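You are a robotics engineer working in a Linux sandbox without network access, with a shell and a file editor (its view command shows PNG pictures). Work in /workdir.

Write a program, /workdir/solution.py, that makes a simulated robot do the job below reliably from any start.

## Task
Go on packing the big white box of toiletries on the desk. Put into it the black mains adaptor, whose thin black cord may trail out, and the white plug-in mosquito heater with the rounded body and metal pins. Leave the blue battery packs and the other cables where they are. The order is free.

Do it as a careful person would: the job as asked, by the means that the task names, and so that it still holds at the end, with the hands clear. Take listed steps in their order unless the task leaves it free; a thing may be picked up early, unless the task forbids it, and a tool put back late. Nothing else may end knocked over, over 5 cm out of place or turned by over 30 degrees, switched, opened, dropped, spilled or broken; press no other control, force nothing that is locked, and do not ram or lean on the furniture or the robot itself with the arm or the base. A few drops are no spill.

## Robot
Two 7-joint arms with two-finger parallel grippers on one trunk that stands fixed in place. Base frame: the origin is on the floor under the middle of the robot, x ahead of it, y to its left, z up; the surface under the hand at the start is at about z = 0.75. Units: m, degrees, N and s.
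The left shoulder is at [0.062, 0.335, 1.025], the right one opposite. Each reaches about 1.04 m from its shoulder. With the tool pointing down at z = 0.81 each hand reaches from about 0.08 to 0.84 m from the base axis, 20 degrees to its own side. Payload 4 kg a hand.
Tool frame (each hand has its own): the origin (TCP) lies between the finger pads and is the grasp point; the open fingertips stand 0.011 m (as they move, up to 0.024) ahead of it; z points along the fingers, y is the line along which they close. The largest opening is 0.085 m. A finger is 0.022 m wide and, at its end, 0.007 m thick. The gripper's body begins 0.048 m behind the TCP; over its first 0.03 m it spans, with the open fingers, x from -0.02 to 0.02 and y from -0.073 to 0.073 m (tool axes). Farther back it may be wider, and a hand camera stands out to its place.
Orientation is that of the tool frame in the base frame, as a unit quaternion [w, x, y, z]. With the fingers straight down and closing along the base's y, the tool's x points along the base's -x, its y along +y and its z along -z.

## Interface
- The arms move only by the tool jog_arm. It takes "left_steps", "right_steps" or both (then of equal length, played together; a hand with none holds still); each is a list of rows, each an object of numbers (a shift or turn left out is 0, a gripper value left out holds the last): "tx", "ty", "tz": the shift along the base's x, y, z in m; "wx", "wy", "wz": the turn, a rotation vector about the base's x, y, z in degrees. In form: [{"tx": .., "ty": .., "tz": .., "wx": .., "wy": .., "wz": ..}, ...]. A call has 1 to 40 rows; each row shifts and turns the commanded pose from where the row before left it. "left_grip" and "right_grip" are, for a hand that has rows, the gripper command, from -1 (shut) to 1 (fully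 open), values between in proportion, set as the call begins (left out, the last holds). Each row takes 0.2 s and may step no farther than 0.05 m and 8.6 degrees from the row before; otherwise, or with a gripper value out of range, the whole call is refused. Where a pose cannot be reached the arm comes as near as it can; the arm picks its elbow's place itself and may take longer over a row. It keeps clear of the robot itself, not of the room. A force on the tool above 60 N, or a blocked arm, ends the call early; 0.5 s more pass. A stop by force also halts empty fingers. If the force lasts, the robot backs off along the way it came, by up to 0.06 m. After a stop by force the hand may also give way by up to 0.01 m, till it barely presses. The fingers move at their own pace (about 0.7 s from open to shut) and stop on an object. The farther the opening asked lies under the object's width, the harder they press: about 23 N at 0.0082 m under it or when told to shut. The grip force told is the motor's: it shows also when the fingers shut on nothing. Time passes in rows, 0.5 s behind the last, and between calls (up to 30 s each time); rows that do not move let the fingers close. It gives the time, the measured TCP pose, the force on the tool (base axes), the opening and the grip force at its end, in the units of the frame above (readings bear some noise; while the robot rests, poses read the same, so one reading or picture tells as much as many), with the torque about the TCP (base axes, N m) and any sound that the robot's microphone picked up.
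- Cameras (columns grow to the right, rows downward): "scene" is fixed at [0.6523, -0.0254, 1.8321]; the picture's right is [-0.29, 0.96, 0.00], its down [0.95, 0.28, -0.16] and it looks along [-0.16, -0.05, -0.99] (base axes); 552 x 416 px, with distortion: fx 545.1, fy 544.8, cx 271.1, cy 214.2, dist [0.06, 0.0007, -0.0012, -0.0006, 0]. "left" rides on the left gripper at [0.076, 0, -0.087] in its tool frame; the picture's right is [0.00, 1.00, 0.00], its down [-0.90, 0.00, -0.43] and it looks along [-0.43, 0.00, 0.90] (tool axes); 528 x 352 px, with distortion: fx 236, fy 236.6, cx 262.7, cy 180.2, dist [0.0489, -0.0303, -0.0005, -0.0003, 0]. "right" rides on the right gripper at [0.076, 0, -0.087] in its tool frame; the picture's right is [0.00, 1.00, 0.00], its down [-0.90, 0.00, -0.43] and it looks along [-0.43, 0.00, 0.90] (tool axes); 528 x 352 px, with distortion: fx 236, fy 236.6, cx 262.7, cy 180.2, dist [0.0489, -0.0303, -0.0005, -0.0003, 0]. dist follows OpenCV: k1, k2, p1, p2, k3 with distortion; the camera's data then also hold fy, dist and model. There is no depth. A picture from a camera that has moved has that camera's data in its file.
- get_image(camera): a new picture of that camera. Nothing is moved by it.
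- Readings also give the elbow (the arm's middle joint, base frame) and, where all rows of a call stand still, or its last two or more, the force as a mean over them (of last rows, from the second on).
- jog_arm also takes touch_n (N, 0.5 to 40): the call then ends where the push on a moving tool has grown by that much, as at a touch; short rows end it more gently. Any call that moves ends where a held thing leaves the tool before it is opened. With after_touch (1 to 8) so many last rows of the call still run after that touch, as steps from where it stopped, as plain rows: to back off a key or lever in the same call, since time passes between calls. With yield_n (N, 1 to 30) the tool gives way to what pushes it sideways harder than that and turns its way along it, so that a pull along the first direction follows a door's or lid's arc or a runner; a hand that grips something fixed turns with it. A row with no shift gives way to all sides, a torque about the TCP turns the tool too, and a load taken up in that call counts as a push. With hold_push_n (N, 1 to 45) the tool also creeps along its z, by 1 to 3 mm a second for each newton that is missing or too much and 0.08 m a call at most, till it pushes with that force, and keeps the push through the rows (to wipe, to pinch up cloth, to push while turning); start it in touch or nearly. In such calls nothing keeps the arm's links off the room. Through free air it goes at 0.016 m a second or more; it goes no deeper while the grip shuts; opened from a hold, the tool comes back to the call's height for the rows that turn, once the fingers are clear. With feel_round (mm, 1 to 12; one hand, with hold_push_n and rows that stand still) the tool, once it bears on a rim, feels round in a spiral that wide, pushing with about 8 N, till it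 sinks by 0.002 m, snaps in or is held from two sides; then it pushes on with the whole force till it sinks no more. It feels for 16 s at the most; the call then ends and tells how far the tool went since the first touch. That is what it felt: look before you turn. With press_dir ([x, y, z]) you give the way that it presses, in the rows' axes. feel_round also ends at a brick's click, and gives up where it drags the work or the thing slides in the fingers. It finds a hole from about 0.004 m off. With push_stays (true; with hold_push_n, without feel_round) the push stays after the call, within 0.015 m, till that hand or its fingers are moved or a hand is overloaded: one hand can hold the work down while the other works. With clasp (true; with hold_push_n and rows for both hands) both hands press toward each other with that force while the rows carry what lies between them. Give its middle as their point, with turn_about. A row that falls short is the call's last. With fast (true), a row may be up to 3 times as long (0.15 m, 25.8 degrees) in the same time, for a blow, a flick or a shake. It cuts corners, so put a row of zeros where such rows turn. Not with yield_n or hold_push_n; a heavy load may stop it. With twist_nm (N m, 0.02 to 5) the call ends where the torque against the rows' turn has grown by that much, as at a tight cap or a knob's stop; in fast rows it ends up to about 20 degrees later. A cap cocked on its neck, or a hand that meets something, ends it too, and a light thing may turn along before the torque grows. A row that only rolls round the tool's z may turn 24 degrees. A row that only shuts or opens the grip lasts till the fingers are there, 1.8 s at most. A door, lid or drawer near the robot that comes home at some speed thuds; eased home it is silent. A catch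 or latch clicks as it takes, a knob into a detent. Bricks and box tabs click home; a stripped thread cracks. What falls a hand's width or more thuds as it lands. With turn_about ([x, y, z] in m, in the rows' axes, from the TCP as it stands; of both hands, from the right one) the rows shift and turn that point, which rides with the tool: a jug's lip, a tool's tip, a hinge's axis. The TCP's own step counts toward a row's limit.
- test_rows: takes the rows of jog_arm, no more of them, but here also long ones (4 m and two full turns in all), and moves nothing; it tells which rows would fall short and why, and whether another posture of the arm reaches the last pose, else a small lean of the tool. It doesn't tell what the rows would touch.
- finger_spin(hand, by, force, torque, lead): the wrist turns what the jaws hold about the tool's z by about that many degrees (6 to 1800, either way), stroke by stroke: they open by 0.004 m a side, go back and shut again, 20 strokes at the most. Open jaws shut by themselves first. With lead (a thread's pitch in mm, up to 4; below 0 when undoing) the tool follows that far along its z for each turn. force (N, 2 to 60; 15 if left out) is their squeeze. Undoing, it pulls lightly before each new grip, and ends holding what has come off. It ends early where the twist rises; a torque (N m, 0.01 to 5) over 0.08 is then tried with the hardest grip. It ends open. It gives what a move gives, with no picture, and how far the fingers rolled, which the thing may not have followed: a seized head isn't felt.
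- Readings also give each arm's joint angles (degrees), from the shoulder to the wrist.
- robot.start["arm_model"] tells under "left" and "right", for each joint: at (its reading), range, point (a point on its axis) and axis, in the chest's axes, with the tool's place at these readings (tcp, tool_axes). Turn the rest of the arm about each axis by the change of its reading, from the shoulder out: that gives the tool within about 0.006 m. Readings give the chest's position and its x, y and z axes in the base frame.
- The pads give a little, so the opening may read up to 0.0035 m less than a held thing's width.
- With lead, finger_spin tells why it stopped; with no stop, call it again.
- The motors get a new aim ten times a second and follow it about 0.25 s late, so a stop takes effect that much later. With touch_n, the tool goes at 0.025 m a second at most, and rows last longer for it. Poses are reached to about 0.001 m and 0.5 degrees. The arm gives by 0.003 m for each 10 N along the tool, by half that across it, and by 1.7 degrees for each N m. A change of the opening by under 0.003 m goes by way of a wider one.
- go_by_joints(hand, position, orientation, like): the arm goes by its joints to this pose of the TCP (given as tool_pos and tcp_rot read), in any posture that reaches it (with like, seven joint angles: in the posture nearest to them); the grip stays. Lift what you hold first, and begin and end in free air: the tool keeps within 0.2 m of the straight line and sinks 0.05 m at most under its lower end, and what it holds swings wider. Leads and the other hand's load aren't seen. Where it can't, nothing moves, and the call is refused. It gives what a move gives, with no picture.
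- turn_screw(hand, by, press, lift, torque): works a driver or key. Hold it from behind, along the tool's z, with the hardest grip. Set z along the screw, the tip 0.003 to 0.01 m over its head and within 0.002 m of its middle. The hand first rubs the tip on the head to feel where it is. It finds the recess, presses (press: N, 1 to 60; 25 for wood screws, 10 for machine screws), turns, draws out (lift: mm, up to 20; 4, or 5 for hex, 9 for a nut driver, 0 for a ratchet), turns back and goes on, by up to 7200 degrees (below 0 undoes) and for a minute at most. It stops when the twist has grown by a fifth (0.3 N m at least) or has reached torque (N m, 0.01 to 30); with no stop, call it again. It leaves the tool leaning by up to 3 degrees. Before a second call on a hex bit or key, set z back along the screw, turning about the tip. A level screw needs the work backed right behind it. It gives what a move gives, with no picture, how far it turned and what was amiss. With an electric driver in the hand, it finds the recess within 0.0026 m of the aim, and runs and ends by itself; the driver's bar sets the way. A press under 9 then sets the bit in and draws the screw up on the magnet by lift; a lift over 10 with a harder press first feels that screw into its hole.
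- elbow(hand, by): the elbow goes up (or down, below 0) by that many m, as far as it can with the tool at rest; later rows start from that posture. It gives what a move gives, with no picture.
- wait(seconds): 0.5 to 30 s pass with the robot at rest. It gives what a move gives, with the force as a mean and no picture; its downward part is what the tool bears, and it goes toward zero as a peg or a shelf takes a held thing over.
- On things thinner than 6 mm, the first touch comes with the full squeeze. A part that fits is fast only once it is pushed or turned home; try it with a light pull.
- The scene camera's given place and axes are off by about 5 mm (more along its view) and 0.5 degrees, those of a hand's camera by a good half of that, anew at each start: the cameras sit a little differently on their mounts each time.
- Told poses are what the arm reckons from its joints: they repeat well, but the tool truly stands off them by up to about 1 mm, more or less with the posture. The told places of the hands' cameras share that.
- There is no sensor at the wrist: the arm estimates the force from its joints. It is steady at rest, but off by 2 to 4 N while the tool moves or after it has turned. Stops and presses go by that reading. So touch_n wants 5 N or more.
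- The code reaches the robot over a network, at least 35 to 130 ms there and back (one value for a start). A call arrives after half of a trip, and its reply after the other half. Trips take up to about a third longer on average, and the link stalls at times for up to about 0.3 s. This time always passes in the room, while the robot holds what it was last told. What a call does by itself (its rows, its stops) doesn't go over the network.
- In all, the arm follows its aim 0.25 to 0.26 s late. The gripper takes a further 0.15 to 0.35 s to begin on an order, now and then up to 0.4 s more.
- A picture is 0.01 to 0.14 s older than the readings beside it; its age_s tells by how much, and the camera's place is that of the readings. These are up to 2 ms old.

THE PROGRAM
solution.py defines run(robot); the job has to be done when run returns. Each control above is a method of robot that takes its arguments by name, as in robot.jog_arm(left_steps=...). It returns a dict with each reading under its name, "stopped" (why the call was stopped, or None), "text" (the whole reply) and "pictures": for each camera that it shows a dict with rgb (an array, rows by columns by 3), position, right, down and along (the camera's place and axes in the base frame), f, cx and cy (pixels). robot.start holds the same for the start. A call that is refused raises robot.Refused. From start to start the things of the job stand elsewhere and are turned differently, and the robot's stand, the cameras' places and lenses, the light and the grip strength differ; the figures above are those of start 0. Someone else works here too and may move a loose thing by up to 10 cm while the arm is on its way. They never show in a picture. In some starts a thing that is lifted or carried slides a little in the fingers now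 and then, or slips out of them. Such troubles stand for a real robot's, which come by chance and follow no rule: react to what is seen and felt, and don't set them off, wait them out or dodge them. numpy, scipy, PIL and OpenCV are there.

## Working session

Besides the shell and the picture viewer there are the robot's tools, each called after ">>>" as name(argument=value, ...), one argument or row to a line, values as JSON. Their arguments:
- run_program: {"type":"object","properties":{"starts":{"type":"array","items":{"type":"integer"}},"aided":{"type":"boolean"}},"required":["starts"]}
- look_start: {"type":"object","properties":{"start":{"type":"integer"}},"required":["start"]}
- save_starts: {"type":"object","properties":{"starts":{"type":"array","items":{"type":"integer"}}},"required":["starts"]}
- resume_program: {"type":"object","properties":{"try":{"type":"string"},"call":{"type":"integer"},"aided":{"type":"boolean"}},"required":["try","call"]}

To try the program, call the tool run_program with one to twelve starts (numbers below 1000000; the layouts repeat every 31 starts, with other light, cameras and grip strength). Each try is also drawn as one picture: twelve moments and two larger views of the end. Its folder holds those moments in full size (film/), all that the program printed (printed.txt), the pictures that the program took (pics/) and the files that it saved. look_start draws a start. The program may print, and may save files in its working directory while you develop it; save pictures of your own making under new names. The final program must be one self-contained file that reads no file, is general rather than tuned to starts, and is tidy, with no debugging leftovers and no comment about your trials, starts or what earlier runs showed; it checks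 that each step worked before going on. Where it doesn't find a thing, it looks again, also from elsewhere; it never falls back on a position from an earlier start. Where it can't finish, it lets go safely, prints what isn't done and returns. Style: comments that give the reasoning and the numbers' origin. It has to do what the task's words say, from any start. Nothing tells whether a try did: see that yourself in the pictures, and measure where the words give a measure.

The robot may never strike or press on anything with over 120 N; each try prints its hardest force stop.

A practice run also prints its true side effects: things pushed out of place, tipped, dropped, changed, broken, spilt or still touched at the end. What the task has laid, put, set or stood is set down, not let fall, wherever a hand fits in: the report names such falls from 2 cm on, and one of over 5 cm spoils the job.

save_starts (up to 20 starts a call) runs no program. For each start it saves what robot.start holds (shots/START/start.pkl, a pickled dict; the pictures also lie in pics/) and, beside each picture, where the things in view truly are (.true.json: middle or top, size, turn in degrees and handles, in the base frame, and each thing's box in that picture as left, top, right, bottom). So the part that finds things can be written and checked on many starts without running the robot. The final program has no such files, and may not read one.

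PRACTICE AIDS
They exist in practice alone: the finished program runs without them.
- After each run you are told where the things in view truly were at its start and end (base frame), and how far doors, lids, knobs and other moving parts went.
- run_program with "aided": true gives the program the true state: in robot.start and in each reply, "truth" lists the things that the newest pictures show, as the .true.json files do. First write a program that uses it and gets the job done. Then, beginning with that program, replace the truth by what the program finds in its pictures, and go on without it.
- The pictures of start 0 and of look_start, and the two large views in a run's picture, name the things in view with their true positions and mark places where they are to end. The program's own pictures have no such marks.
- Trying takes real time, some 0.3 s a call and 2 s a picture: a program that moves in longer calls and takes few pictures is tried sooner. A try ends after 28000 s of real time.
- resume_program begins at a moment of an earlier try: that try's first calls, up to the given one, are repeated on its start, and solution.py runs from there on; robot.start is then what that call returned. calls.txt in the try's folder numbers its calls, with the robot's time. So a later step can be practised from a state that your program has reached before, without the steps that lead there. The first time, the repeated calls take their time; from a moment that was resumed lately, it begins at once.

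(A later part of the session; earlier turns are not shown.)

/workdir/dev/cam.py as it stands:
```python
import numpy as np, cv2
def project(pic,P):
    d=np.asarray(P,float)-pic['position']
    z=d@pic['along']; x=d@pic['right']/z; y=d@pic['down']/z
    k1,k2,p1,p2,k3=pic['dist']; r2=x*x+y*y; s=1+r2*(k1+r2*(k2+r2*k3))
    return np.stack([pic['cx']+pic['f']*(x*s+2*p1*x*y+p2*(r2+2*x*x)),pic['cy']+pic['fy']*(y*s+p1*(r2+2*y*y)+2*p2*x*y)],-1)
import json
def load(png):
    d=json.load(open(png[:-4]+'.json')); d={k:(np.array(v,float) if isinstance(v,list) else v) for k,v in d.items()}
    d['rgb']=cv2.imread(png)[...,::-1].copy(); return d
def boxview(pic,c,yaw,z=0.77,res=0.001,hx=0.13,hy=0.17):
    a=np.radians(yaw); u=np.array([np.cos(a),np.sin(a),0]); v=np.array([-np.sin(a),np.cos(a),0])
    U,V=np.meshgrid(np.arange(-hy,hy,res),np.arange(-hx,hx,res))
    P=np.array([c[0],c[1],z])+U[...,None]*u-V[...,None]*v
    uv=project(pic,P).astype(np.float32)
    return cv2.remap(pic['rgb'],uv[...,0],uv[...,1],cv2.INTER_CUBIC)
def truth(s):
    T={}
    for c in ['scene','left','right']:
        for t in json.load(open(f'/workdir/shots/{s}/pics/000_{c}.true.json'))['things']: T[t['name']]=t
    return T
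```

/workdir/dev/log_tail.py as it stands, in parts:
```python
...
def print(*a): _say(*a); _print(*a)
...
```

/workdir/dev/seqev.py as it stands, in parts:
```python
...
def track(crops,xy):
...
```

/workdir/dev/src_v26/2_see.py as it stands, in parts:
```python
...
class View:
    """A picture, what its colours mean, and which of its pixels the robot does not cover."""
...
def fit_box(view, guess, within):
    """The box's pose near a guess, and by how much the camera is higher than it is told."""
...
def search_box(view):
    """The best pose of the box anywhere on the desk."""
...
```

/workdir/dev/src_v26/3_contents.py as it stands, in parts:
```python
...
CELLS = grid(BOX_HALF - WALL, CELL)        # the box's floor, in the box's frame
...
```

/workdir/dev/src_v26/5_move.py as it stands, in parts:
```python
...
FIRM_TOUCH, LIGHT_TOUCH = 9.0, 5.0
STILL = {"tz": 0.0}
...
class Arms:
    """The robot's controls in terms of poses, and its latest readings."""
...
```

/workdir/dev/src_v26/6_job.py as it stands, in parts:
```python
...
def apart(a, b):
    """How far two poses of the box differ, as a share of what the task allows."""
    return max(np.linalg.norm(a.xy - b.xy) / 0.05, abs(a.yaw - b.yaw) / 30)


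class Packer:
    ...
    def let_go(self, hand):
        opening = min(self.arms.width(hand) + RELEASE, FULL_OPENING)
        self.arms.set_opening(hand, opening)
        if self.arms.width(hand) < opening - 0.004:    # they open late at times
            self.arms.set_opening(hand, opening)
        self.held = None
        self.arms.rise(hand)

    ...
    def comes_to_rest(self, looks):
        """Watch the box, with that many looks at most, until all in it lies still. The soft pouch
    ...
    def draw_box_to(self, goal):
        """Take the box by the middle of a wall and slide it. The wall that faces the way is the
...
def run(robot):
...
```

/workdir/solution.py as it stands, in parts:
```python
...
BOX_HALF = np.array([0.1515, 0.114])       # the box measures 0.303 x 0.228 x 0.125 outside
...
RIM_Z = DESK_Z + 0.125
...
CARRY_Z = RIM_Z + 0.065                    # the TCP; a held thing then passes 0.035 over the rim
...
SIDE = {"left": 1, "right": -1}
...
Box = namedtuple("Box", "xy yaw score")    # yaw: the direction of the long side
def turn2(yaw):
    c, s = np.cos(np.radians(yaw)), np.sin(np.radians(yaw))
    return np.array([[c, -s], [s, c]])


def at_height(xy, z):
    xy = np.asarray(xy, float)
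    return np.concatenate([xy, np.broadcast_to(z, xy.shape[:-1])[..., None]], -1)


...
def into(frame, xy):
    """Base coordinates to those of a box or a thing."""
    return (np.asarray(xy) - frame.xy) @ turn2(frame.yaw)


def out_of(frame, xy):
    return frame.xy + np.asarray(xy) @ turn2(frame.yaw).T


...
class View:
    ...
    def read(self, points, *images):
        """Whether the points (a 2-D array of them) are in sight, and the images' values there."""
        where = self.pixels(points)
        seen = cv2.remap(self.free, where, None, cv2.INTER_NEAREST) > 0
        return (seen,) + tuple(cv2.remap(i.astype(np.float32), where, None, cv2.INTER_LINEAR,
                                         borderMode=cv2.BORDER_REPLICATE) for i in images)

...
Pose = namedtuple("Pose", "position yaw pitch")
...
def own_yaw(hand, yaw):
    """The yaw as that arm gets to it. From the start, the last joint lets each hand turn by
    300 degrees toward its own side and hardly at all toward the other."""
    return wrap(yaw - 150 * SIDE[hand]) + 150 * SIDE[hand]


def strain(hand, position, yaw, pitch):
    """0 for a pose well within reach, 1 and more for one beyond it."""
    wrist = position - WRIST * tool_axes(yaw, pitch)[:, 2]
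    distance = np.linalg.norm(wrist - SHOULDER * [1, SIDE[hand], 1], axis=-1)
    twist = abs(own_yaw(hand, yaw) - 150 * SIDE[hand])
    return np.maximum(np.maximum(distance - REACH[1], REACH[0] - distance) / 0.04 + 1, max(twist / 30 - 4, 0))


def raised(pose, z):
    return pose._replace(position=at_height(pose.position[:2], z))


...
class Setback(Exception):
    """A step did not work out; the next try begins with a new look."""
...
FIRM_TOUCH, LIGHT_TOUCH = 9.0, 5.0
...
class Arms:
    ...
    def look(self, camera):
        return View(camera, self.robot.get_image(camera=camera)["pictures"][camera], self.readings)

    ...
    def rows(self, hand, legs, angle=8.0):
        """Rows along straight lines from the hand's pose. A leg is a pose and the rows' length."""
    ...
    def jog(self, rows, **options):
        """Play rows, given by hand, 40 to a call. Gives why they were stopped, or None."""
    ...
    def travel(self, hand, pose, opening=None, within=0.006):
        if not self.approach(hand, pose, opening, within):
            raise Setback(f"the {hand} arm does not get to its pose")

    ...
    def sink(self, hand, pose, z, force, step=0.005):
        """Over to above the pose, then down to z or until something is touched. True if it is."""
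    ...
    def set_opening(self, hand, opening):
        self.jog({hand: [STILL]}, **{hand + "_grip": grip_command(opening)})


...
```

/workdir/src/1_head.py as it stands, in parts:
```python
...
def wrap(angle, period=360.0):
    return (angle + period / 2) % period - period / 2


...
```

View /workdir/runs/037_start119751/film.png

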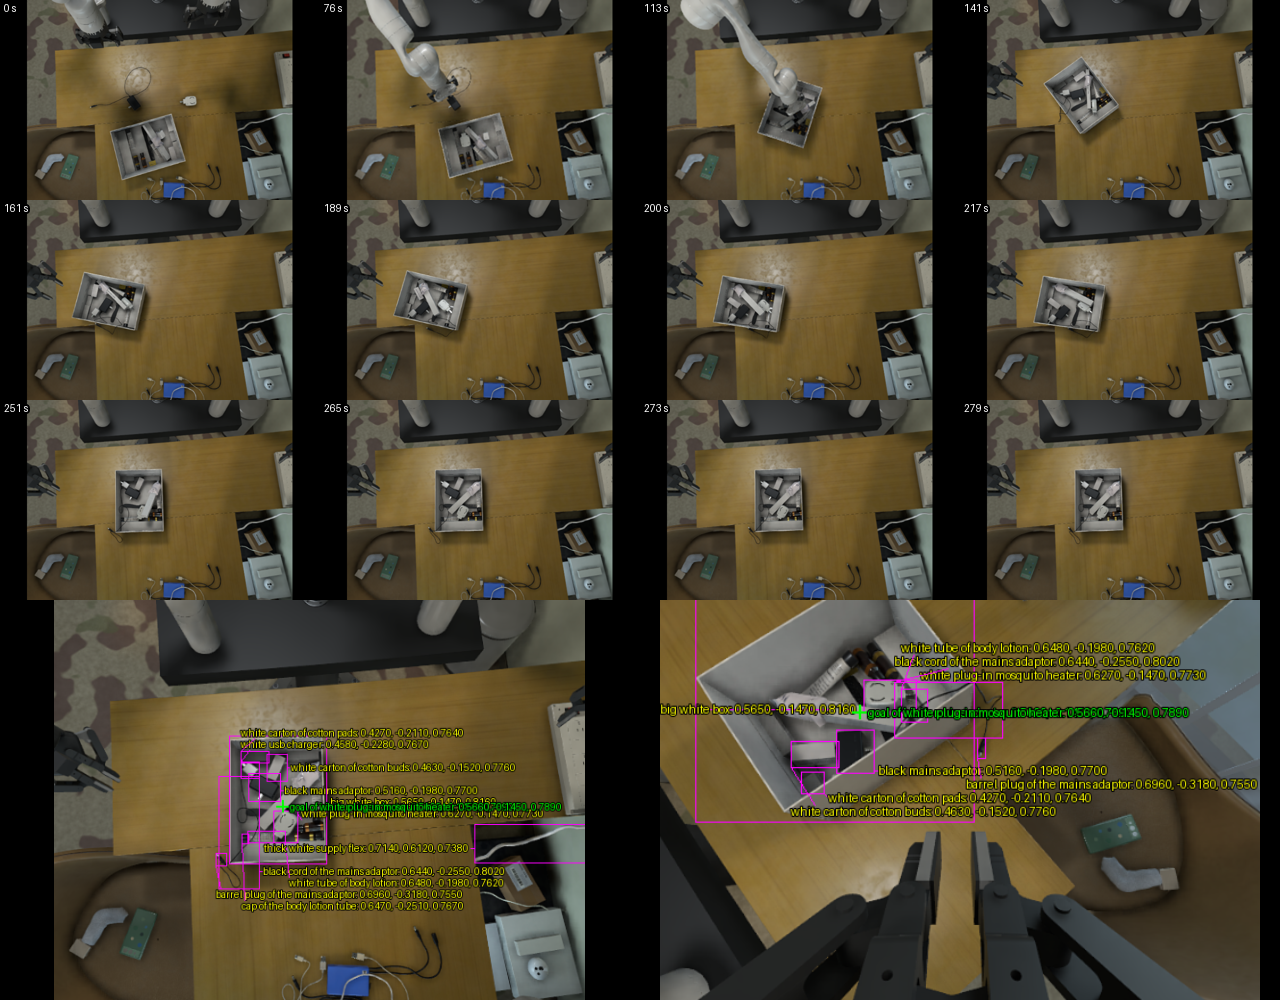

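```bash
cd /workdir && md5sum solution.py && cat runs/037_start119751/calls.txt | tr '\n' ';' && echo && ls runs/037_start119751/pics/*.png | xargs -n1 basename | tr '\n' ' '; python3 - <<'E'
import glob,re
for d in sorted(glob.glob('/workdir/runs/*_start*')):
    s=int(re.search(r'start(\d+)',d).group(1))
    if s%31==29: print(d, open(d+'/calls.txt').read().strip().split('\n')[-1])
E
```

```text
4d94325a60dae5af04b322f631d1c6f6  solution.py
1 5.5 s jog_arm;2 5.6 s get_image;3 5.8 s get_image;4 9.1 s jog_arm;5 9.2 s get_image;6 10.5 s jog_arm;7 10.6 s get_image;8 11.8 s jog_arm;9 11.8 s get_image;10 13.1 s jog_arm;11 13.1 s get_image;12 24.9 s jog_arm;13 25.0 s test_rows;14 28.6 s jog_arm;15 28.6 s get_image;16 28.8 s get_image;17 34.9 s jog_arm;18 35.0 s get_image;19 37.8 s jog_arm;20 39.6 s jog_arm;21 42.0 s jog_arm;22 42.1 s test_rows;23 45.4 s jog_arm;24 45.5 s get_image;25 52.4 s jog_arm;26 55.3 s jog_arm;27 56.5 s jog_arm;28 58.6 s jog_arm;29 60.3 s jog_arm;30 60.4 s get_image;31 62.4 s jog_arm;32 62.5 s get_image;33 63.7 s jog_arm;34 63.8 s get_image;35 65.8 s jog_arm;36 65.9 s get_image;37 70.2 s jog_arm;38 70.3 s get_image;39 73.3 s jog_arm;40 73.4 s test_rows;41 75.6 s jog_arm;42 75.7 s get_image;43 75.8 s get_image;44 81.6 s jog_arm;45 81.7 s get_image;46 84.7 s jog_arm;47 86.6 s jog_arm;48 88.8 s jog_arm;49 88.9 s test_rows;50 90.9 s jog_arm;51 91.0 s get_image;52 91.1 s get_image;53 91.6 s test_rows;54 93.2 s jog_arm;55 93.3 s get_image;56 99.2 s jog_arm;57 100.7 s jog_arm;58 102.5 s jog_arm;59 102.7 s test_rows;60 105.1 s jog_arm;61 105.2 s get_image;62 105.4 s get_image;63 106.0 s test_rows;64 107.4 s jog_arm;65 107.5 s get_image;66 113.2 s jog_arm;67 114.7 s jog_arm;68 115.9 s jog_arm;69 117.9 s jog_arm;70 120.6 s jog_arm;71 120.7 s get_image;72 120.9 s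 get_image;73 121.5 s get_image;74 124.1 s wait;75 124.2 s get_image;76 126.8 s wait;77 126.9 s get_image;78 127.1 s get_image;79 130.1 s wait;80 130.2 s get_image;81 132.9 s wait;82 133.0 s get_image;83 135.7 s wait;84 135.7 s get_image;85 138.4 s wait;86 138.5 s get_image;87 141.2 s wait;88 141.3 s get_image;89 143.9 s wait;90 144.0 s get_image;91 146.7 s wait;92 146.8 s get_image;93 149.5 s wait;94 149.6 s get_image;95 149.8 s get_image;96 152.9 s wait;97 153.0 s get_image;98 155.7 s wait;99 155.8 s get_image;100 158.4 s wait;101 158.5 s get_image;102 161.2 s wait;103 161.3 s get_image;104 164.0 s wait;105 164.1 s get_image;106 166.8 s wait;107 166.8 s get_image;108 169.5 s wait;109 169.6 s get_image;110 172.3 s wait;111 172.4 s get_image;112 175.1 s wait;113 175.1 s get_image;114 177.8 s wait;115 177.9 s get_image;116 180.6 s wait;117 180.7 s get_image;118 183.3 s wait;119 183.4 s get_image;120 186.1 s wait;121 186.2 s get_image;122 188.8 s wait;123 188.9 s get_image;124 191.6 s wait;125 191.7 s get_image;126 194.4 s wait;127 194.5 s get_image;128 197.1 s wait;129 197.2 s get_image;130 199.9 s wait;131 200.0 s get_image;132 202.7 s wait;133 202.8 s get_image;134 205.4 s wait;135 205.5 s get_image;136 208.2 s wait;137 208.3 s get_image;138 211.0 s wait;139 211.1 s get_image;140 213.7 s wait;141 213.8 s get_image;142 216.5 s wait;143 216.6 s get_image;144 219.5 s jog_arm;145 223.1 s jog_arm;146 224.7 s jog_arm;147 233.3 s jog_arm;148 239.7 s jog_arm;149 240.9 s jog_arm;150 242.6 s jog_arm;151 247.7 s jog_arm;152 247.8 s get_image;153 250.4 s wait;154 250.6 s get_image;155 250.7 s get_image;156 253.8 s wait;157 253.9 s get_image;158 256.6 s wait;159 256.6 s get_image;160 259.3 s wait;161 259.4 s get_image;162 262.1 s wait;163 262.2 s get_image;164 264.9 s wait;165 264.9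 s get_image;166 267.6 s wait;167 267.7 s get_image;168 270.4 s wait;169 270.4 s get_image;170 273.1 s wait;171 273.2 s get_image;172 275.9 s wait;173 276.0 s get_image;174 278.6 s wait;175 278.7 s get_image;
000_left.png 000_right.png 000_scene.png 003_left.png 004_scene.png 006_right.png 008_right.png 011_right.png 013_right.png 018_right.png 019_scene.png 022_right.png 029_right.png 037_right.png 039_right.png 042_right.png 044_right.png 047_right.png 052_right.png 053_scene.png 056_right.png 063_right.png 064_scene.png 067_right.png 075_right.png 076_scene.png 079_right.png 087_scene.png 088_scene.png 089_scene.png 091_scene.png 093_scene.png 094_scene.png 096_scene.png 098_scene.png 100_scene.png 102_scene.png 104_scene.png 106_scene.png 108_scene.png 110_scene.png 111_scene.png 113_scene.png 115_scene.png 117_scene.png 119_scene.png 121_scene.png 123_scene.png 125_scene.png 127_scene.png 129_scene.png 131_scene.png 133_scene.png 135_scene.png 137_scene.png 139_scene.png 141_scene.png 143_scene.png 145_scene.png 147_scene.png 149_scene.png 151_scene.png 153_scene.png 155_scene.png 157_scene.png 159_scene.png 170_scene.png 172_scene.png 173_scene.png 175_scene.png 177_scene.png 179_scene.png 181_scene.png 183_scene.png 185_scene.png 187_scene.png 189_scene.png 191_scene.png 193_scene.png /workdir/runs/011_start29 53 93.0 s jog_arm
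/workdir/runs/012_start200010 52 99.6 s jog_arm
/workdir/runs/013_start29 91 126.8 s get_image
/workdir/runs/014_start29 133 202.8 s get_image
/workdir/runs/017_start29 54 94.1 s wait
/workdir/runs/018_start432 97 151.4 s get_image
/workdir/runs/030_start289445 90 138.6 s get_image
/workdir/runs/037_start119751 175 278.7 s get_image
```

```bash
cd /workdir && cat > dev/track.py <<'E'
# the box's pose in every saved picture of a run, and crops that follow it: RUN
import sys,glob,json; sys.path.insert(0,'/workdir'); sys.path.insert(0,'/workdir/dev')
import numpy as np,cv2, solution as S
from cam import boxview
r=sys.argv[1]
calls=[l.split() for l in open(r+'/calls.txt')]
times=[float(c[1]) for c in calls if c[3]=='get_image']
far={h+k:v for h in ('left','right') for k,v in (('_tool_pos',[0,0,9.]),('_tcp_rot',[0,0,1.,0]),('_width',0.08),('_elbow',[0,0,9.]))}
box=None; ims=[]; n=0
for f in sorted(glob.glob(r+'/pics/*.json'),key=lambda f:(f.split('/')[-1][:3],'scene' not in f)):
    p=json.load(open(f)); p={k:(np.array(v) if isinstance(v,list) else v) for k,v in p.items()}
    p['rgb']=cv2.imread(f[:-4]+'png')[...,::-1].copy(); name=f.split('/')[-1]
    if name.startswith('000'):
        t=0
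        if 'scene' not in name: continue
    else: t=times[n]; n+=1
    v=S.View('x',p,far)
    b=S.fit_box(v,box,0.018)[0] if box else None
    if b is None or b.score<0.45:
        b=S.search_box(v)
    if b.score<0.45: print(name,t,'not seen'); continue
    if box: b=b._replace(yaw=box.yaw+S.wrap(b.yaw-box.yaw,180))
    print(name,'%.0f s'%t,b.xy.round(3),round(b.yaw,1),round(b.score,2),'step %.2f'%(S.apart(b,box) if box else 0))
    box=b
    im=boxview(p,b.xy,b.yaw,0.77,0.001,0.12,0.16)[...,::-1]
    im=np.clip(im*(170/max(np.percentile(im,80),1)),0,255).astype(np.uint8).copy()
    cv2.putText(im,'%s %.0fs'%(name[:5],t),(3,14),0,0.5,(0,0,255),2); ims.append(im)
ims=ims[:24]
while len(ims)%6: ims.append(ims[0]*0)
cv2.imwrite('dev/a.png',np.vstack([np.hstack(ims[i:i+6]) for i in range(0,len(ims),6)]))
E
python3 dev/track.py runs/037_start119751 && echo ok
```

```text
000_scene.json 0 s [ 0.784 -0.126] 101.1 0.81 step 0.00
003_left.json 5.6 not seen
004_scene.json 6 s [ 0.784 -0.126] 100.9 0.84 step 0.01
006_right.json 9 s [ 0.789 -0.12 ] 100.9 0.77 step 0.15
008_right.json 11 s [ 0.79 -0.12] 100.9 0.8 step 0.02
011_right.json 12 s [ 0.79 -0.12] 101.1 0.84 step 0.01
013_right.json 13 s [ 0.79  -0.119] 101.1 0.84 step 0.01
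018_right.json 28.6 not seen
019_scene.json 29 s [ 0.815 -0.118] 90.9 0.81 step 0.51
022_right.json 35.0 not seen
029_right.json 46 s [ 0.815 -0.108] 87.9 0.62 step 0.20
037_right.json 60 s [ 0.813 -0.1  ] 90.3 0.7 step 0.15
039_right.json 62 s [ 0.809 -0.102] 90.7 0.74 step 0.08
042_right.json 64 s [ 0.809 -0.102] 91.1 0.68 step 0.01
044_right.json 66 s [ 0.806 -0.099] 92.0 0.69 step 0.08
047_right.json 70 s [ 0.795 -0.101] 92.0 0.56 step 0.23
052_right.json 75.7 not seen
053_scene.json 76 s [ 0.779 -0.088] 100.4 0.81 step 0.41
056_right.json 81.7 not seen
063_right.json 91 s [ 0.721 -0.065] 124.0 0.65 step 1.25
064_scene.json 91 s [ 0.714 -0.073] 124.5 0.68 step 0.21
067_right.json 93 s [ 0.712 -0.068] 126.4 0.76 step 0.12
075_right.json 105 s [ 0.658 -0.076] 144.2 0.64 step 1.09
076_scene.json 105 s [ 0.652 -0.083] 144.2 0.68 step 0.18
079_right.json 108 s [ 0.648 -0.08 ] 146.6 0.78 step 0.09
087_scene.json 121 s [ 0.574 -0.128] 173.5 0.7 step 1.76
088_scene.json 121 s [ 0.574 -0.129] 174.3 0.74 step 0.03
089_scene.json 122 s [ 0.57  -0.134] 176.2 0.7 step 0.11
091_scene.json 124 s [ 0.558 -0.148] 181.7 0.73 step 0.37
093_scene.json 127 s [ 0.543 -0.172] 192.6 0.71 step 0.57
094_scene.json 127 s [ 0.542 -0.173] 192.8 0.68 step 0.02
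096_scene.json 130 s [ 0.539 -0.183] 196.0 0.67 step 0.20
098_scene.json 133 s [ 0.535 -0.195] 200.3 0.66 step 0.26
100_scene.json 136 s [ 0.532 -0.208] 204.4 0.68 step 0.27
102_scene.json 138 s [ 0.528 -0.223] 209.1 0.67 step 0.31
104_scene.json 141 s [ 0.527 -0.233] 212.3 0.67 step 0.20
106_scene.json 144 s [ 0.526 -0.242] 215.1 0.67 step 0.18
108_scene.json 147 s [ 0.525 -0.257] 220.2 0.7 step 0.30
110_scene.json 150 s [ 0.541 -0.271] 244.4 0.7 step 0.81
111_scene.json 150 s [ 0.542 -0.273] 245.9 0.7 step 0.05
113_scene.json 153 s [ 0.554 -0.292] 251.8 0.63 step 0.44
115_scene.json 156 s [ 0.557 -0.296] 254.4 0.73 step 0.10
117_scene.json 158 s [ 0.554 -0.293] 253.3 0.72 step 0.08
119_scene.json 161 s [ 0.554 -0.293] 253.7 0.73 step 0.01
121_scene.json 164 s [ 0.561 -0.303] 257.8 0.7 step 0.25
123_scene.json 167 s [ 0.563 -0.306] 259.1 0.71 step 0.07
125_scene.json 170 s [ 0.559 -0.302] 257.6 0.72 step 0.11
127_scene.json 172 s [ 0.554 -0.296] 255.2 0.74 step 0.16
129_scene.json 175 s [ 0.548 -0.288] 252.2 0.72 step 0.21
131_scene.json 178 s [ 0.54  -0.276] 247.9 0.71 step 0.29
133_scene.json 181 s [ 0.536 -0.268] 245.5 0.72 step 0.17
135_scene.json 183 s [ 0.538 -0.268] 246.1 0.72 step 0.03
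137_scene.json 186 s [ 0.542 -0.272] 247.6 0.72 step 0.11
139_scene.json 189 s [ 0.55  -0.284] 251.9 0.73 step 0.30
141_scene.json 192 s [ 0.556 -0.289] 254.3 0.73 step 0.16
143_scene.json 194 s [ 0.56  -0.289] 255.0 0.73 step 0.08
145_scene.json 197 s [ 0.56  -0.288] 254.8 0.73 step 0.01
147_scene.json 200 s [ 0.567 -0.293] 256.3 0.72 step 0.16
149_scene.json 203 s [ 0.569 -0.295] 257.2 0.71 step 0.06
151_scene.json 206 s [ 0.569 -0.295] 257.4 0.71 step 0.01
153_scene.json 208 s [ 0.567 -0.291] 257.0 0.72 step 0.08
155_scene.json 211 s [ 0.567 -0.29 ] 256.8 0.74 step 0.02
157_scene.json 214 s [ 0.568 -0.289] 256.8 0.73 step 0.03
159_scene.json 217 s [ 0.568 -0.289] 256.8 0.73 step 0.00
170_scene.json 248 s [ 0.564 -0.146] 176.0 0.76 step 2.87
172_scene.json 251 s [ 0.562 -0.148] 176.9 0.76 step 0.06
173_scene.json 251 s [ 0.562 -0.149] 176.7 0.75 step 0.02
175_scene.json 254 s [ 0.56 -0.15] 176.5 0.72 step 0.06
177_scene.json 257 s [ 0.56 -0.15] 176.7 0.73 step 0.01
179_scene.json 259 s [ 0.56 -0.15] 176.7 0.73 step 0.01
181_scene.json 262 s [ 0.56 -0.15] 176.7 0.72 step 0.01
183_scene.json 265 s [ 0.56 -0.15] 176.7 0.73 step 0.01
185_scene.json 268 s [ 0.559 -0.15 ] 176.7 0.72 step 0.01
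187_scene.json 270 s [ 0.559 -0.15 ] 176.9 0.69 step 0.01
189_scene.json 273 s [ 0.559 -0.152] 177.1 0.7 step 0.02
191_scene.json 276 s [ 0.559 -0.151] 177.3 0.7 step 0.01
193_scene.json 279 s [ 0.559 -0.15 ] 177.1 0.7 step 0.01
ok
```

View /workdir/dev/a.png

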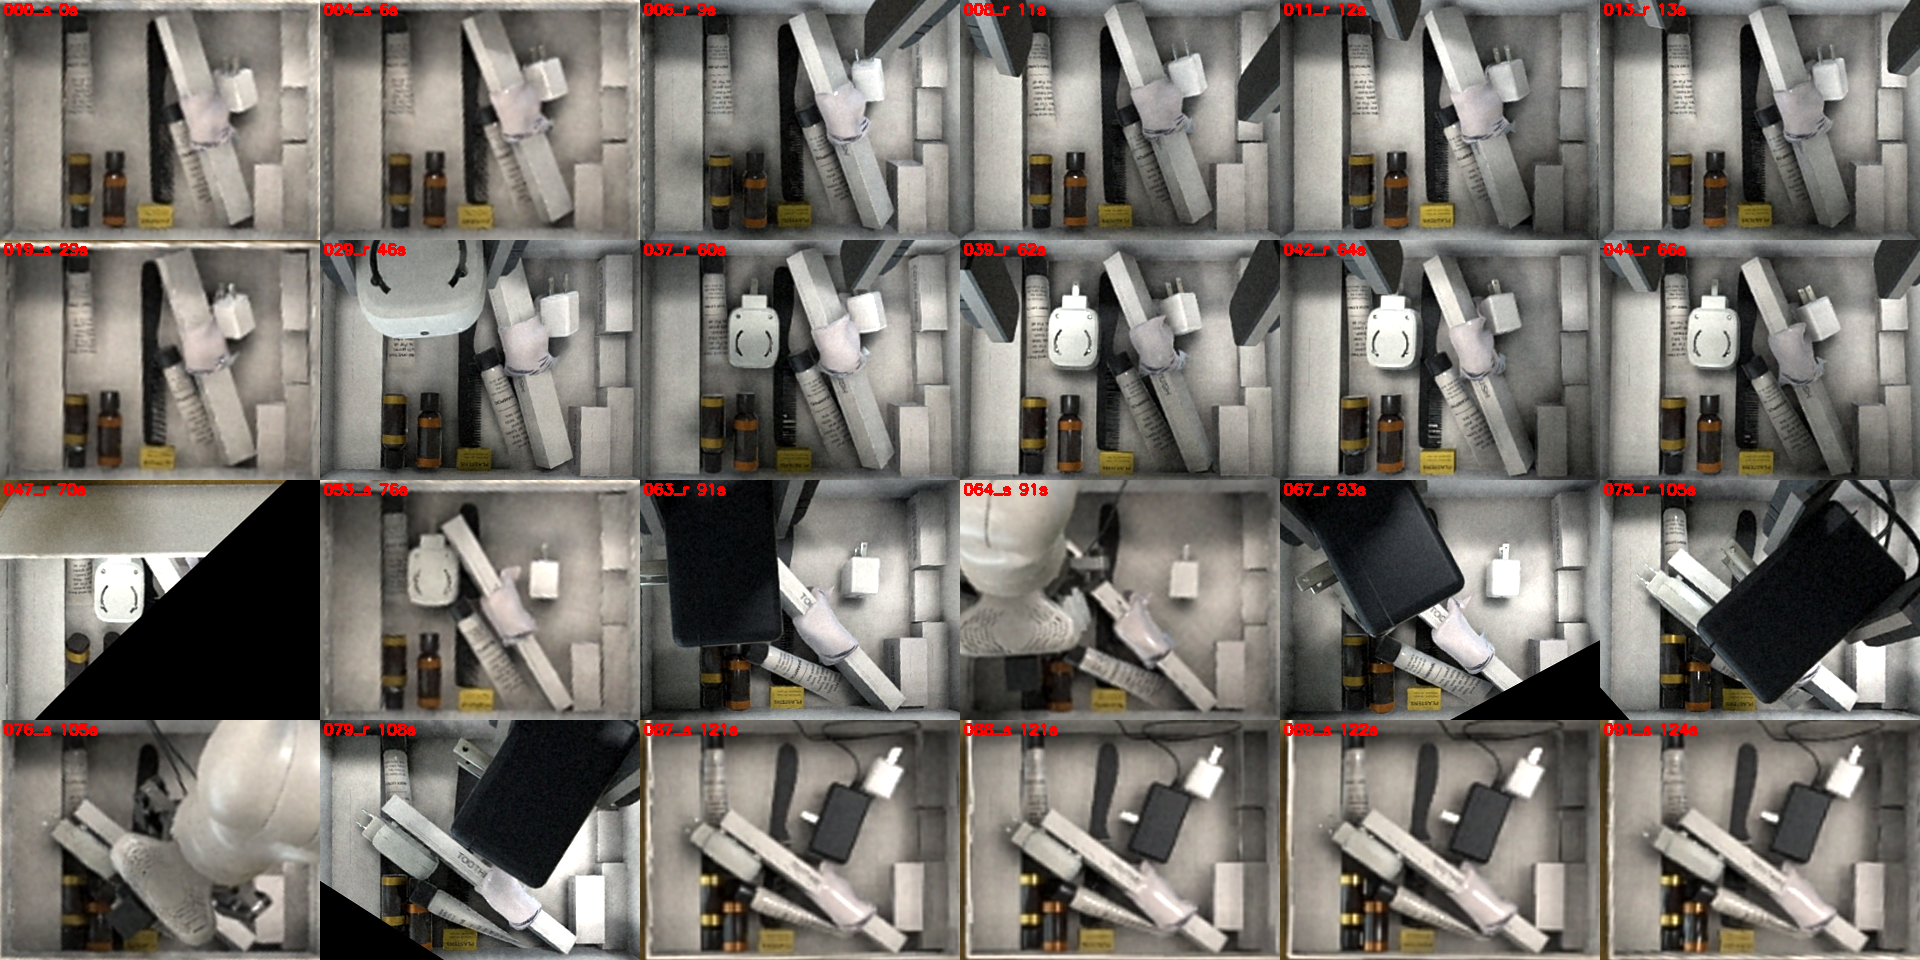

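```bash
cd /workdir && ls dev && cat build.sh && grep -n "home" src/*.py
```

```text
a.png
after.py
b.png
b1.png
b2.png
b3.png
boxseq.py
cam.py
ends.py
ev.py
f2.txt
finals.py
firstmaps.pkl
firstmaps.py
fk.py
fuzz.py
inbox.py
inj_box.py
inject.py
joints.py
lapse.py
lib0.py
log_tail.py
looks.pkl
looks.py
picseq.py
probe.py
probe428.py
s1.png
s2.png
s3.png
seqev.pkl
seqev.py
seqev2.py
seqev3.py
seqs.pkl
seqs.py
sheet.py
showlog.py
solution_v24.py
solution_v25.py
solution_v26.py
solution_v27.py
src_v21
src_v22
src_v23
src_v24
src_v25
src_v26
stats.py
stereo0.py
t1.py
t1001.py
t2.py
t421.py
tcont.py
tcord.py
tcord2.py
tcord3.py
tfit.py
thand.py
tj2.py
tjoint.py
tplan.py
tprior.py
track.py
triple.py
triple2.py
tsee.py
tsheen.py
v2_dev.py
watch.py
watch2.py
#!/bin/bash
cd /workdir; cat src/[1-6]_*.py > solution.py; [ "$1" = dev ] && cat dev/log_tail.py >> solution.py; [ -n "$2" ] && cat $2 >> solution.py; python3 -c "import ast;ast.parse(open('solution.py').read())" && wc -l solution.py
src/6_job.py:24:        self.home = None    # the pose that the box belongs in
src/6_job.py:43:            self.box = self.home = box
src/6_job.py:47:            self.home = box
src/6_job.py:323:        home, still = self.home, self.comes_to_rest(48)
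src/6_job.py:325:            if apart(home, self.box) > 0.8:
src/6_job.py:326:                self.draw_box_to(home)
src/6_job.py:328:        if apart(home, self.box) > 1:
```

```bash
cd /workdir && cp -r src dev/src_v27 && cat dev/inj_box.py && cat dev/log_tail.py && sed -n 1,60p src/6_job.py && sed -n 280,335p src/6_job.py
```

```text
def _run(robot):
    p = Packer.__new__(Packer); p.arms = Arms(robot); p.box = None; p.track = []; p.held = None
    p.adopt_box(search_box(p.arms.look('scene')))
    now = p.box; home = Box(np.array([0.725, -0.1245]), now.yaw + wrap(79.6 - now.yaw, 180), 1)
    p.track = [Box(home.xy + s * (now.xy - home.xy), home.yaw + s * (now.yaw - home.yaw), 1) for s in np.linspace(0, 1, 6)]
    p.leave_in_order()
    print(p.box, home)


# ======== dev logging
import pickle as _pk, sys as _sys, time as _time
_LOG = []
_TXT = []
_print = print
def _say(*a): _TXT.append(' '.join(str(x) for x in a))
def print(*a): _say(*a); _print(*a)
_look = Arms.look
def _caller(n=2):
    f = _sys._getframe(n); names = []
    while f and len(names) < 3:
        if f.f_code.co_name not in ('<listcomp>', '<genexpr>', '<lambda>', '_w'): names.append(f.f_code.co_name)
        f = f.f_back
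    return '<'.join(names)
def _l(self, camera):
    v = _look(self, camera)
    _LOG.append(dict(tag=_caller(), cam=camera, pic=v.picture, state={k: x for k, x in self.readings.items() if k not in ('pictures', 'truth', 'text', 'arm_model')}))
    _say('   pic', len(_LOG) - 1, camera, _caller())
    return v
Arms.look = _l
_jog = Arms.jog
def _j(self, rows, **o):
    t0 = self.readings['time_s']; hand = next(iter(rows))
    s = _jog(self, rows, **o); r = self.readings; p = self.pose(hand)
    _say('   %6.1f %s %-38s %s y%.0f p%.0f w%.4f g%.0f F%s %s' % (r['time_s'], hand[0] + '+ '[len(rows) < 2] + '%2d' % max(map(len, rows.values())), _caller(), p.position.round(4), p.yaw, p.pitch, r[hand + '_width'], r[hand + '_grip_force'], r[hand + '_force'], (r['stopped'] or '')[:60]))
    return s
Arms.jog = _j
def _fmt(x):
    if isinstance(x, Thing): return 'Thing(%s L%d %s %.0f s=%.2f)' % (x.kind.name, x.kind.lies.index(x.lie), x.xy.round(4), x.yaw, x.score)
    if isinstance(x, Box): return 'Box(%s %.1f s=%.2f)' % (np.round(x.xy, 4), x.yaw, x.score)
    if isinstance(x, Grip): return 'Grip(%s t%d p%d aside %.3f open %.3f c=%.2f)' % (x.hand, x.turn, x.pitch, x.aside, x.opening, x.cost)
    if isinstance(x, Place): return 'Place(%s %d h=%.3f c=%.2f)' % (x.xy.round(3), x.yaw, x.height, x.cost)
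    if isinstance(x, Plan): return 'Plan(%.2f %s %s)' % (x.cost, _fmt(x.grip), _fmt(x.place))
    if isinstance(x, Contents): return 'Contents'
    if isinstance(x, (list, tuple)): return '[' + ', '.join(_fmt(y) for y in x[:2]) + ']'
    return str(x)
_EV = []
def _wrap(f, name, keep=False):
    def _w(*a, **k):
        r = f(*a, **k); _say(' *', name, _fmt(r))
        if keep: _EV.append((name, len(_LOG), _plain(r)))
        return r
    return _w
def _plain(x):
    if isinstance(x, Thing): return dict(kind=x.kind.name, lie=x.kind.lies.index(x.lie), xy=x.xy, yaw=x.yaw, score=x.score)
    if isinstance(x, Plan): return [x.cost, _plain(x.grip), _plain(x.place)]
    if hasattr(x, '_asdict'): return dict(x._asdict())
    if isinstance(x, (list, tuple)): return [_plain(y) for y in x]
    return x
for _n in ('guess_thing', 'find_thing', 'measure_box', 'map_contents', 'ranked_plans', 'heap_grew', 'dark_body_at', 'stirred'):
    globals()[_n] = _wrap(globals()[_n], _n, True)
for _n in ('choose', 'put_in', 'pick_up', 'see_again'):
    setattr(Packer, _n, _wrap(getattr(Packer, _n), _n, True))
Arms.can_follow = _wrap(Arms.can_follow, 'can_follow')
_adopt = Packer.adopt_box
def _a(self, box, *a):
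    r = _adopt(self, box, *a); _say(' * box', _fmt(box), r); _EV.append(('box', len(_LOG), _plain(self.box))); return r
Packer.adopt_box = _a
_rest = Packer.comes_to_rest
def _r(self, *a):
    t = self.arms.readings['time_s']; r = _rest(self, *a); _print('rest', r, 'after %.0f s' % (self.arms.readings['time_s'] - t), 'dark', [e[2] for e in _EV if e[0] == 'dark_body_at']); return r
Packer.comes_to_rest = _r
_run = run
def run(robot):
    try: _run(robot)
    finally:
        open('log.txt', 'w').write('\n'.join(_TXT) + '\n'); _pk.dump(_LOG, open('log.pkl', 'wb')); _pk.dump(_EV, open('events.pkl', 'wb'))
# ---------------------------------------------------------------- the job

SURE = 0.55      # from close above the things match by 0.75 to 0.9, anything else by under 0.5
BOX_SEEN = 0.45  # the rim scores 0.6 to 1 where it is, under 0.3 elsewhere
FRESH = 20.0     # seconds for which a map of the contents holds; the soft pouch in the box shifts
TRIES = 6
VANTAGES = [(0.55, 0.15), (0.55, -0.15), (0.78, 0.33), (0.78, -0.33), (0.36, 0.15), (0.36, -0.15), (0.88, 0.0)]


def nearer_hand(xy):
    return "left" if xy[1] > 0 else "right"


def apart(a, b):
    """How far two poses of the box differ, as a share of what the task allows."""
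    return max(np.linalg.norm(a.xy - b.xy) / 0.05, abs(a.yaw - b.yaw) / 30)


class Packer:
    def __init__(self, robot):
        self.arms = Arms(robot)
        self.overview = [View(camera, robot.start["pictures"][camera], robot.start) for camera in ("scene", *SIDE)]
        self.box = None
        self.home = None    # the pose that the box belongs in
        self.contents, self.mapped_at = None, -np.inf
        self.tried = []     # the grips that were chosen for the thing in hand
        self.without = {}   # by a thing's name: the contents when it was last seen on the desk
        self.held = None    # while a thing is in the fingers: the hand, and the pose where it took it
        self.packed = np.zeros(CELLS.shape[:2], bool)    # the cells where things were set down

    # ---- finding

    def look_from_above(self, hand, xy, eye_z=1.07, yaws=(135, 180, 90)):
        """The camera's view is wide, so a look from short of the pose serves too."""
        self.arms.approach(hand, viewing_pose(hand, np.asarray(xy), eye_z, yaws), FULL_OPENING, within=0.05)
        return self.arms.look(hand)

    def adopt_box(self, box, error=0.0):
        """Take over a good sighting of the box, unless it differs by less than that camera's error."""
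        if box.score < BOX_SEEN:
            return False
        if self.box is None:
            self.box = self.home = box
        # Its two ends are alike, and the map of the contents has to keep its own.
        box = box._replace(yaw=self.box.yaw + wrap(box.yaw - self.box.yaw, 180))
        if apart(box, self.box) > 0.9:    # so far at one go, it is somebody else's doing, and stays
            self.home = box
        if np.linalg.norm(box.xy - self.box.xy) > error or abs(box.yaw - self.box.yaw) > 3:
            self.box = box
        return True

    def check_box(self, view):
        """The box may have been moved: it has to be seen where it is thought to be, or anew."""
        if not self.adopt_box(fit_box(view, self.box, 0.015)[0]):
            scene = self.arms.look("scene")
            if not (self.adopt_box(fit_box(scene, self.box, 0.018)[0], 0.018)
                    or self.adopt_box(search_box(scene)) or self.adopt_box(search_box(view))):
                raise Setback("the box is out of sight")

    def searching_views(self):
            if dark_body_at(view, self.box, place):
                return True
        return self.has_arrived(kind, plan.grip.hand, distance < 0.06)

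    def comes_to_rest(self, looks):
        """Watch the box, with that many looks at most, until all in it lies still. The soft pouch
        can go on shifting its neighbours for minutes; so after half of the looks it is enough
        that the packed things have lain still for three in a row."""
        self.arms.park()
        view, calm = self.arms.look("scene"), 0
        for count in range(looks):
            self.arms.wait(2.0)
            before, view = view, self.arms.look("scene")
            self.check_box(view)
            calm = 0 if stirred(before, view, self.box, self.packed) else calm + 1
            if not stirred(before, view, self.box) or (calm >= 3 and count >= looks / 2):
                return True
        return False

    def draw_box_to(self, goal):
        """Take the box by the middle of a wall and slide it. The wall that faces the way is the
        best, since the pads bear little torque; leaning along the wall, the hand reaches farther."""
        ways = []
        for hand, facing, turn, pitch in product(SIDE, (0, 90, 180, 270), (-90, 90), (0, 25)):
            normal = turn2(facing)[:, 0]
            take, give = (Pose(at_height(out_of(box, normal * BOX_HALF), RIM_Z - 0.005), box.yaw + facing + turn, pitch)
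                          for box in (self.box, goal))
            effort = max(strain(hand, *raised(pose, CARRY_Z)) for pose in (take, give))
            swing = abs(own_yaw(hand, give.yaw) - own_yaw(hand, take.yaw))
            if effort < 1 and swing < 90:
                ways.append((0.02 * effort - abs(into(self.box, goal.xy) @ normal), hand, take, give))
        if not ways:
            raise Setback("no hand gets at the box's rim")
        _, hand, take, give = min(ways, key=lambda way: way[0])
        self.arms.travel(hand, raised(take, CARRY_Z), 0.045)
        if not self.arms.sink(hand, take, take.position[2], FIRM_TOUCH):
            self.arms.set_opening(hand, 0.0)
            self.arms.jog({hand: self.arms.rows(hand, [(give, 0.005)], angle=2.0)}, touch_n=25.0)
            self.let_go(hand)

    def leave_in_order(self):
        """Wait until the things lie still, with the box where it belongs: the pouch can walk it
        over the desk little by little."""
        home, still = self.home, self.comes_to_rest(48)
        for looks in (12, 4, 2):    # ever less time for it to wander off again
            if apart(home, self.box) > 0.8:
                self.draw_box_to(home)
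                still = self.comes_to_rest(looks)
        if apart(home, self.box) > 1:
            raise Setback("the box does not stay in its place")
        if not still:
            raise Setback("things in the box are still shifting")


def run(robot):
    packer, undone = Packer(robot), []
```

```bash
cd /workdir && python3 - <<'E'
p='src/6_job.py'; s=open(p).read()
def rep(a,b):
    global s
    assert s.count(a)==1,a
    s=s.replace(a,b)
rep('''    return max(np.linalg.norm(a.xy - b.xy) / 0.05, abs(a.yaw - b.yaw) / 30)

''','''    return max(np.linalg.norm(a.xy - b.xy) / 0.05, abs(a.yaw - b.yaw) / 30)


def rim_pose(box, facing, turn, pitch):
    """The fingers astride the middle of the wall that faces that way in the box's frame."""
    xy = out_of(box, turn2(facing)[:, 0] * BOX_HALF)
    return Pose(at_height(xy, RIM_Z - 0.005), box.yaw + facing + turn, pitch)

''')
rep('''        self.home = None    # the pose that the box belongs in
''','''        self.track = []     # every sighting of the box: (time, pose)
''')
rep("self.box = self.home = box","self.box = box")
rep('''        if apart(box, self.box) > 0.9:    # so far at one go, it is somebody else's doing, and stays
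            self.home = box
''','''        self.track.append((self.arms.readings["time_s"], box))
''')
rep('''    def check_box(self, view):''','''    def home(self):
        """The pose that the box belongs in. A leap from rest to rest is somebody else's doing, and
        stays; a box that the pouch walks over the desk also creeps before or after. The cameras
        disagree by up to 0.018, so what is under 0.4 apart counts as at rest."""
        home = self.track[0][1]
        for i, (then, box) in enumerate(self.track[1:]):
            before, after = self.track[i][1], [pose for time, pose in self.track[i + 1:] if time < then + 20]
            if apart(before, box) > 0.9 and apart(home, before) < 0.4 and all(apart(box, pose) < 0.4 for pose in after):
                home = box
        return home

    def check_box(self, view):''')
rep('''            self.check_box(view)
            calm = 0 if''','''            self.check_box(view)
            if apart(self.home(), self.box) > 2:    # it is not to get to the desk's edge or the battery packs
                break
            calm = 0 if''')
a=s.index('    def draw_box_to(self, goal):'); b=s.index('def run(robot):')
s=s[:a]+'''    def draw_box_toward(self, home):
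        """Take the box by the middle of a wall and slide it. The wall that faces the way is the
        best, since the pads bear little torque; leaning along the wall, the hand reaches farther."""
        share = 60 / max(abs(home.yaw - self.box.yaw), 60)    # after a quarter turn its ends could be mistaken
        goal = Box(*(now + share * (then - now) for now, then in zip(self.box, home)))
        ways = []
        for hand, *way in product(SIDE, (0, 90, 180, 270), (-90, 90), (0, 25)):
            take, give = rim_pose(self.box, *way), rim_pose(goal, *way)
            effort = max(strain(hand, *raised(pose, CARRY_Z)) for pose in (take, give))
            if effort < 1 and abs(own_yaw(hand, give.yaw) - own_yaw(hand, take.yaw)) < 90:
                ways.append((0.02 * effort - abs(into(self.box, goal.xy) @ turn2(way[0])[:, 0]), hand, way))
        if not ways:
            raise Setback("the box is out of its place, and no hand gets at its rim")
        _, hand, way = min(ways)
        self.arms.travel(hand, raised(rim_pose(self.box, *way), CARRY_Z), 0.07)
        self.check_box(self.arms.look(hand))    # it may have crept on meanwhile
        take, give = rim_pose(self.box, *way), rim_pose(goal, *way)
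        if not self.arms.sink(hand, take, take.position[2], FIRM_TOUCH):
            self.arms.set_opening(hand, 0.0)
            self.arms.jog({hand: self.arms.rows(hand, [(give, 0.005)], angle=2.0)}, touch_n=25.0)
            self.let_go(hand)

    def leave_in_order(self):
        """Wait until the things lie still, with the box where it belongs: the pouch can walk it
        over the desk little by little."""
        still = self.comes_to_rest(48)
        for looks in (24, 12, 8, 4, 2):    # ever less time for it to wander off again
            if apart(self.home(), self.box) > 0.8:
                self.draw_box_toward(self.home())
                still = self.comes_to_rest(looks)
        if apart(self.home(), self.box) > 1:
            raise Setback("the box does not stay in its place")
        if apart(self.track[0][1], self.box) > 1:
            print("The box seems to have been moved by someone else, and is left there.")
        if not still:
            raise Setback("things in the box are still shifting")


'''+s[b:]
open(p,'w').write(s)
E
./build.sh && python3 -m pyflakes solution.py; awk 'length>120' solution.py
cat > dev/thome.py <<'E'
import sys; sys.path.insert(0,'/workdir')
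import numpy as np, solution as S
def home(tr):
    p=S.Packer.__new__(S.Packer); p.track=[(t,S.Box(np.array([x,y]),a,1)) for t,x,y,a in tr]; h=p.home(); return h.xy.round(3),h.yaw
w=[(0,.784,-.126,101),(9,.789,-.12,101),(13,.79,-.119,101),(29,.815,-.118,91),(46,.815,-.108,88),(60,.813,-.1,90),(70,.795,-.101,92),(76,.779,-.088,100),(91,.721,-.065,124),(93,.712,-.068,126),(105,.658,-.076,144),(108,.648,-.08,147),(121,.574,-.128,173),(124,.558,-.148,182)]
for n in range(1,len(w)+1): print('wander',n,home(w[:n]))
print('person',home([(0,.7,0,90),(10,.705,.004,90),(25,.78,.03,95),(30,.785,.033,95),(60,.78,.03,95)]))
print('person, wander later',home([(0,.7,0,90),(10,.705,.004,90),(25,.78,.03,95),(30,.785,.033,95),(60,.76,.03,99),(75,.70,.05,120),(78,.69,.06,125)]))
print('fast wander from rest',home([(0,.7,0,90),(90,.705,.004,90),(105,.76,.03,105),(108,.775,.033,108),(111,.79,.04,112)]))
print('own draw',home([(0,.7,0,90),(90,.705,.004,90),(100,.73,.0,95),(110,.76,.0,95),(140,.705,.0,91),(143,.705,.0,91)]))
E
python3 dev/thome.py
```

```text
1194 solution.py
            steps = {hand + "_steps": (own + [STILL] * count)[first:min(first + 40, count)] for hand, own in rows.items()}
        self.arms.jog({hand: self.arms.rows(hand, [(goal, 0.005)])}, hold_push_n=LIGHT_TOUCH, press_dir=[0.0, 0.0, -1.0])
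wander 1 (array([ 0.784, -0.126]), 101)
wander 2 (array([ 0.784, -0.126]), 101)
wander 3 (array([ 0.784, -0.126]), 101)
wander 4 (array([ 0.784, -0.126]), 101)
wander 5 (array([ 0.784, -0.126]), 101)
wander 6 (array([ 0.784, -0.126]), 101)
wander 7 (array([ 0.784, -0.126]), 101)
wander 8 (array([ 0.784, -0.126]), 101)
wander 9 (array([ 0.784, -0.126]), 101)
wander 10 (array([ 0.784, -0.126]), 101)
wander 11 (array([ 0.784, -0.126]), 101)
wander 12 (array([ 0.784, -0.126]), 101)
wander 13 (array([ 0.784, -0.126]), 101)
wander 14 (array([ 0.784, -0.126]), 101)
person (array([0.78, 0.03]), 95)
person, wander later (array([0.78, 0.03]), 95)
fast wander from rest (array([0.7, 0. ]), 90)
own draw (array([0.7, 0. ]), 90)
python3.13: No module named pyflakes
```

```bash
cd /workdir && python3 - <<'E'
p='src/5_move.py' if __import__('os').path.exists('src/5_move.py') else [f for f in __import__('glob').glob('src/5_*.py')][0]
s=open(p).read()
a='''            steps = {hand + "_steps": (own + [STILL] * count)[first:min(first + 40, count)] for hand, own in rows.items()}
'''
assert a in s
s=s.replace(a,'''            last = min(first + 40, count)
            steps = {hand + "_steps": (own + [STILL] * count)[first:last] for hand, own in rows.items()}
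''')
open(p,'w').write(s)
p='src/6_job.py'; s=open(p).read()
a='''        self.arms.jog({hand: self.arms.rows(hand, [(goal, 0.005)])}, hold_push_n=LIGHT_TOUCH, press_dir=[0.0, 0.0, -1.0])
'''
assert a in s
s=s.replace(a,'''        rows = self.arms.rows(hand, [(goal, 0.005)])
        self.arms.jog({hand: rows}, hold_push_n=LIGHT_TOUCH, press_dir=[0.0, 0.0, -1.0])
''')
open(p,'w').write(s)
E
cat > dev/inj_box2.py <<'E'

def _run(robot):
    p = Packer.__new__(Packer); p.arms = Arms(robot); p.held = None; p.packed = np.ones(CELLS.shape[:2], bool)
    w=[(0,.784,-.126,101),(9,.789,-.12,101),(13,.79,-.119,101),(29,.815,-.118,91),(46,.815,-.108,88),(60,.813,-.1,90),(70,.795,-.101,92),(76,.779,-.088,100),(91,.721,-.065,124),(93,.712,-.068,126),(105,.658,-.076,144),(108,.648,-.08,147)]
    p.track = [(t, Box(np.array([x, y]), a, 1)) for t, x, y, a in w]; p.box = p.track[-1][1]
    p.check_box(p.arms.look('scene'))
    try: p.leave_in_order()
    except Setback as e: print('Not done', e)
    print(p.box, p.home())
E
./build.sh dev dev/inj_box2.py
```

```text
1274 solution.py
```

>>> resume_program(
  try="037_start119751",
  call=70,
)

```text
start 119751: the program ran to its end; ended at 253 s after 77 calls; force stops 0; side effects: none; picture: runs/038_start119751/film.png
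truly, at the start (base frame, m): black mains adaptor middle [0.564, -0.194, 0.765], turned -92.0 degrees; big white box middle [0.789, -0.123, 0.812], turned -79.0 degrees; white plug-in mosquito heater middle [0.58, 0.108, 0.764], turned -90.0 degrees; black cord of the mains adaptor middle [0.474, -0.197, 0.756]; barrel plug of the mains adaptor middle [0.562, -0.403, 0.754], turned -169.0 degrees
truly, at the end (base frame, m): black mains adaptor middle [0.761, -0.137, 0.768], turned -166.0 degrees; big white box middle [0.777, -0.122, 0.813], turned -76.0 degrees; white plug-in mosquito heater middle [0.783, -0.201, 0.784], turned 2.0 degrees; barrel plug of the mains adaptor middle [0.553, -0.32, 0.755], turned -166.0 degrees; black cord of the mains adaptor middle [0.674, -0.213, 0.805]; red switch of the socket block middle [0.38, 0.655, 0.778], turned to -12.0 degrees (shut -12.0, open 12.0); cap of the body lotion tube middle [0.7, -0.231, 0.767], turned -74.0 degrees; thick white supply flex middle [0.714, 0.612, 0.738]
truly, parts that move: red switch of the socket block turns from -12 (shut) to 12 (open) degrees: -12 at the start, -12 to -12 on the way, -12 at the end
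rest False after 4 s dark []
rest False after 6 s dark []
rest True after 36 s dark []
rest True after 25 s dark []
Box(xy=array([ 0.772, -0.124]), yaw=np.float64(103.90000000000002), score=np.float64(0.8644192695617676)) Box(xy=array([ 0.784, -0.126]), yaw=101, score=1)
```

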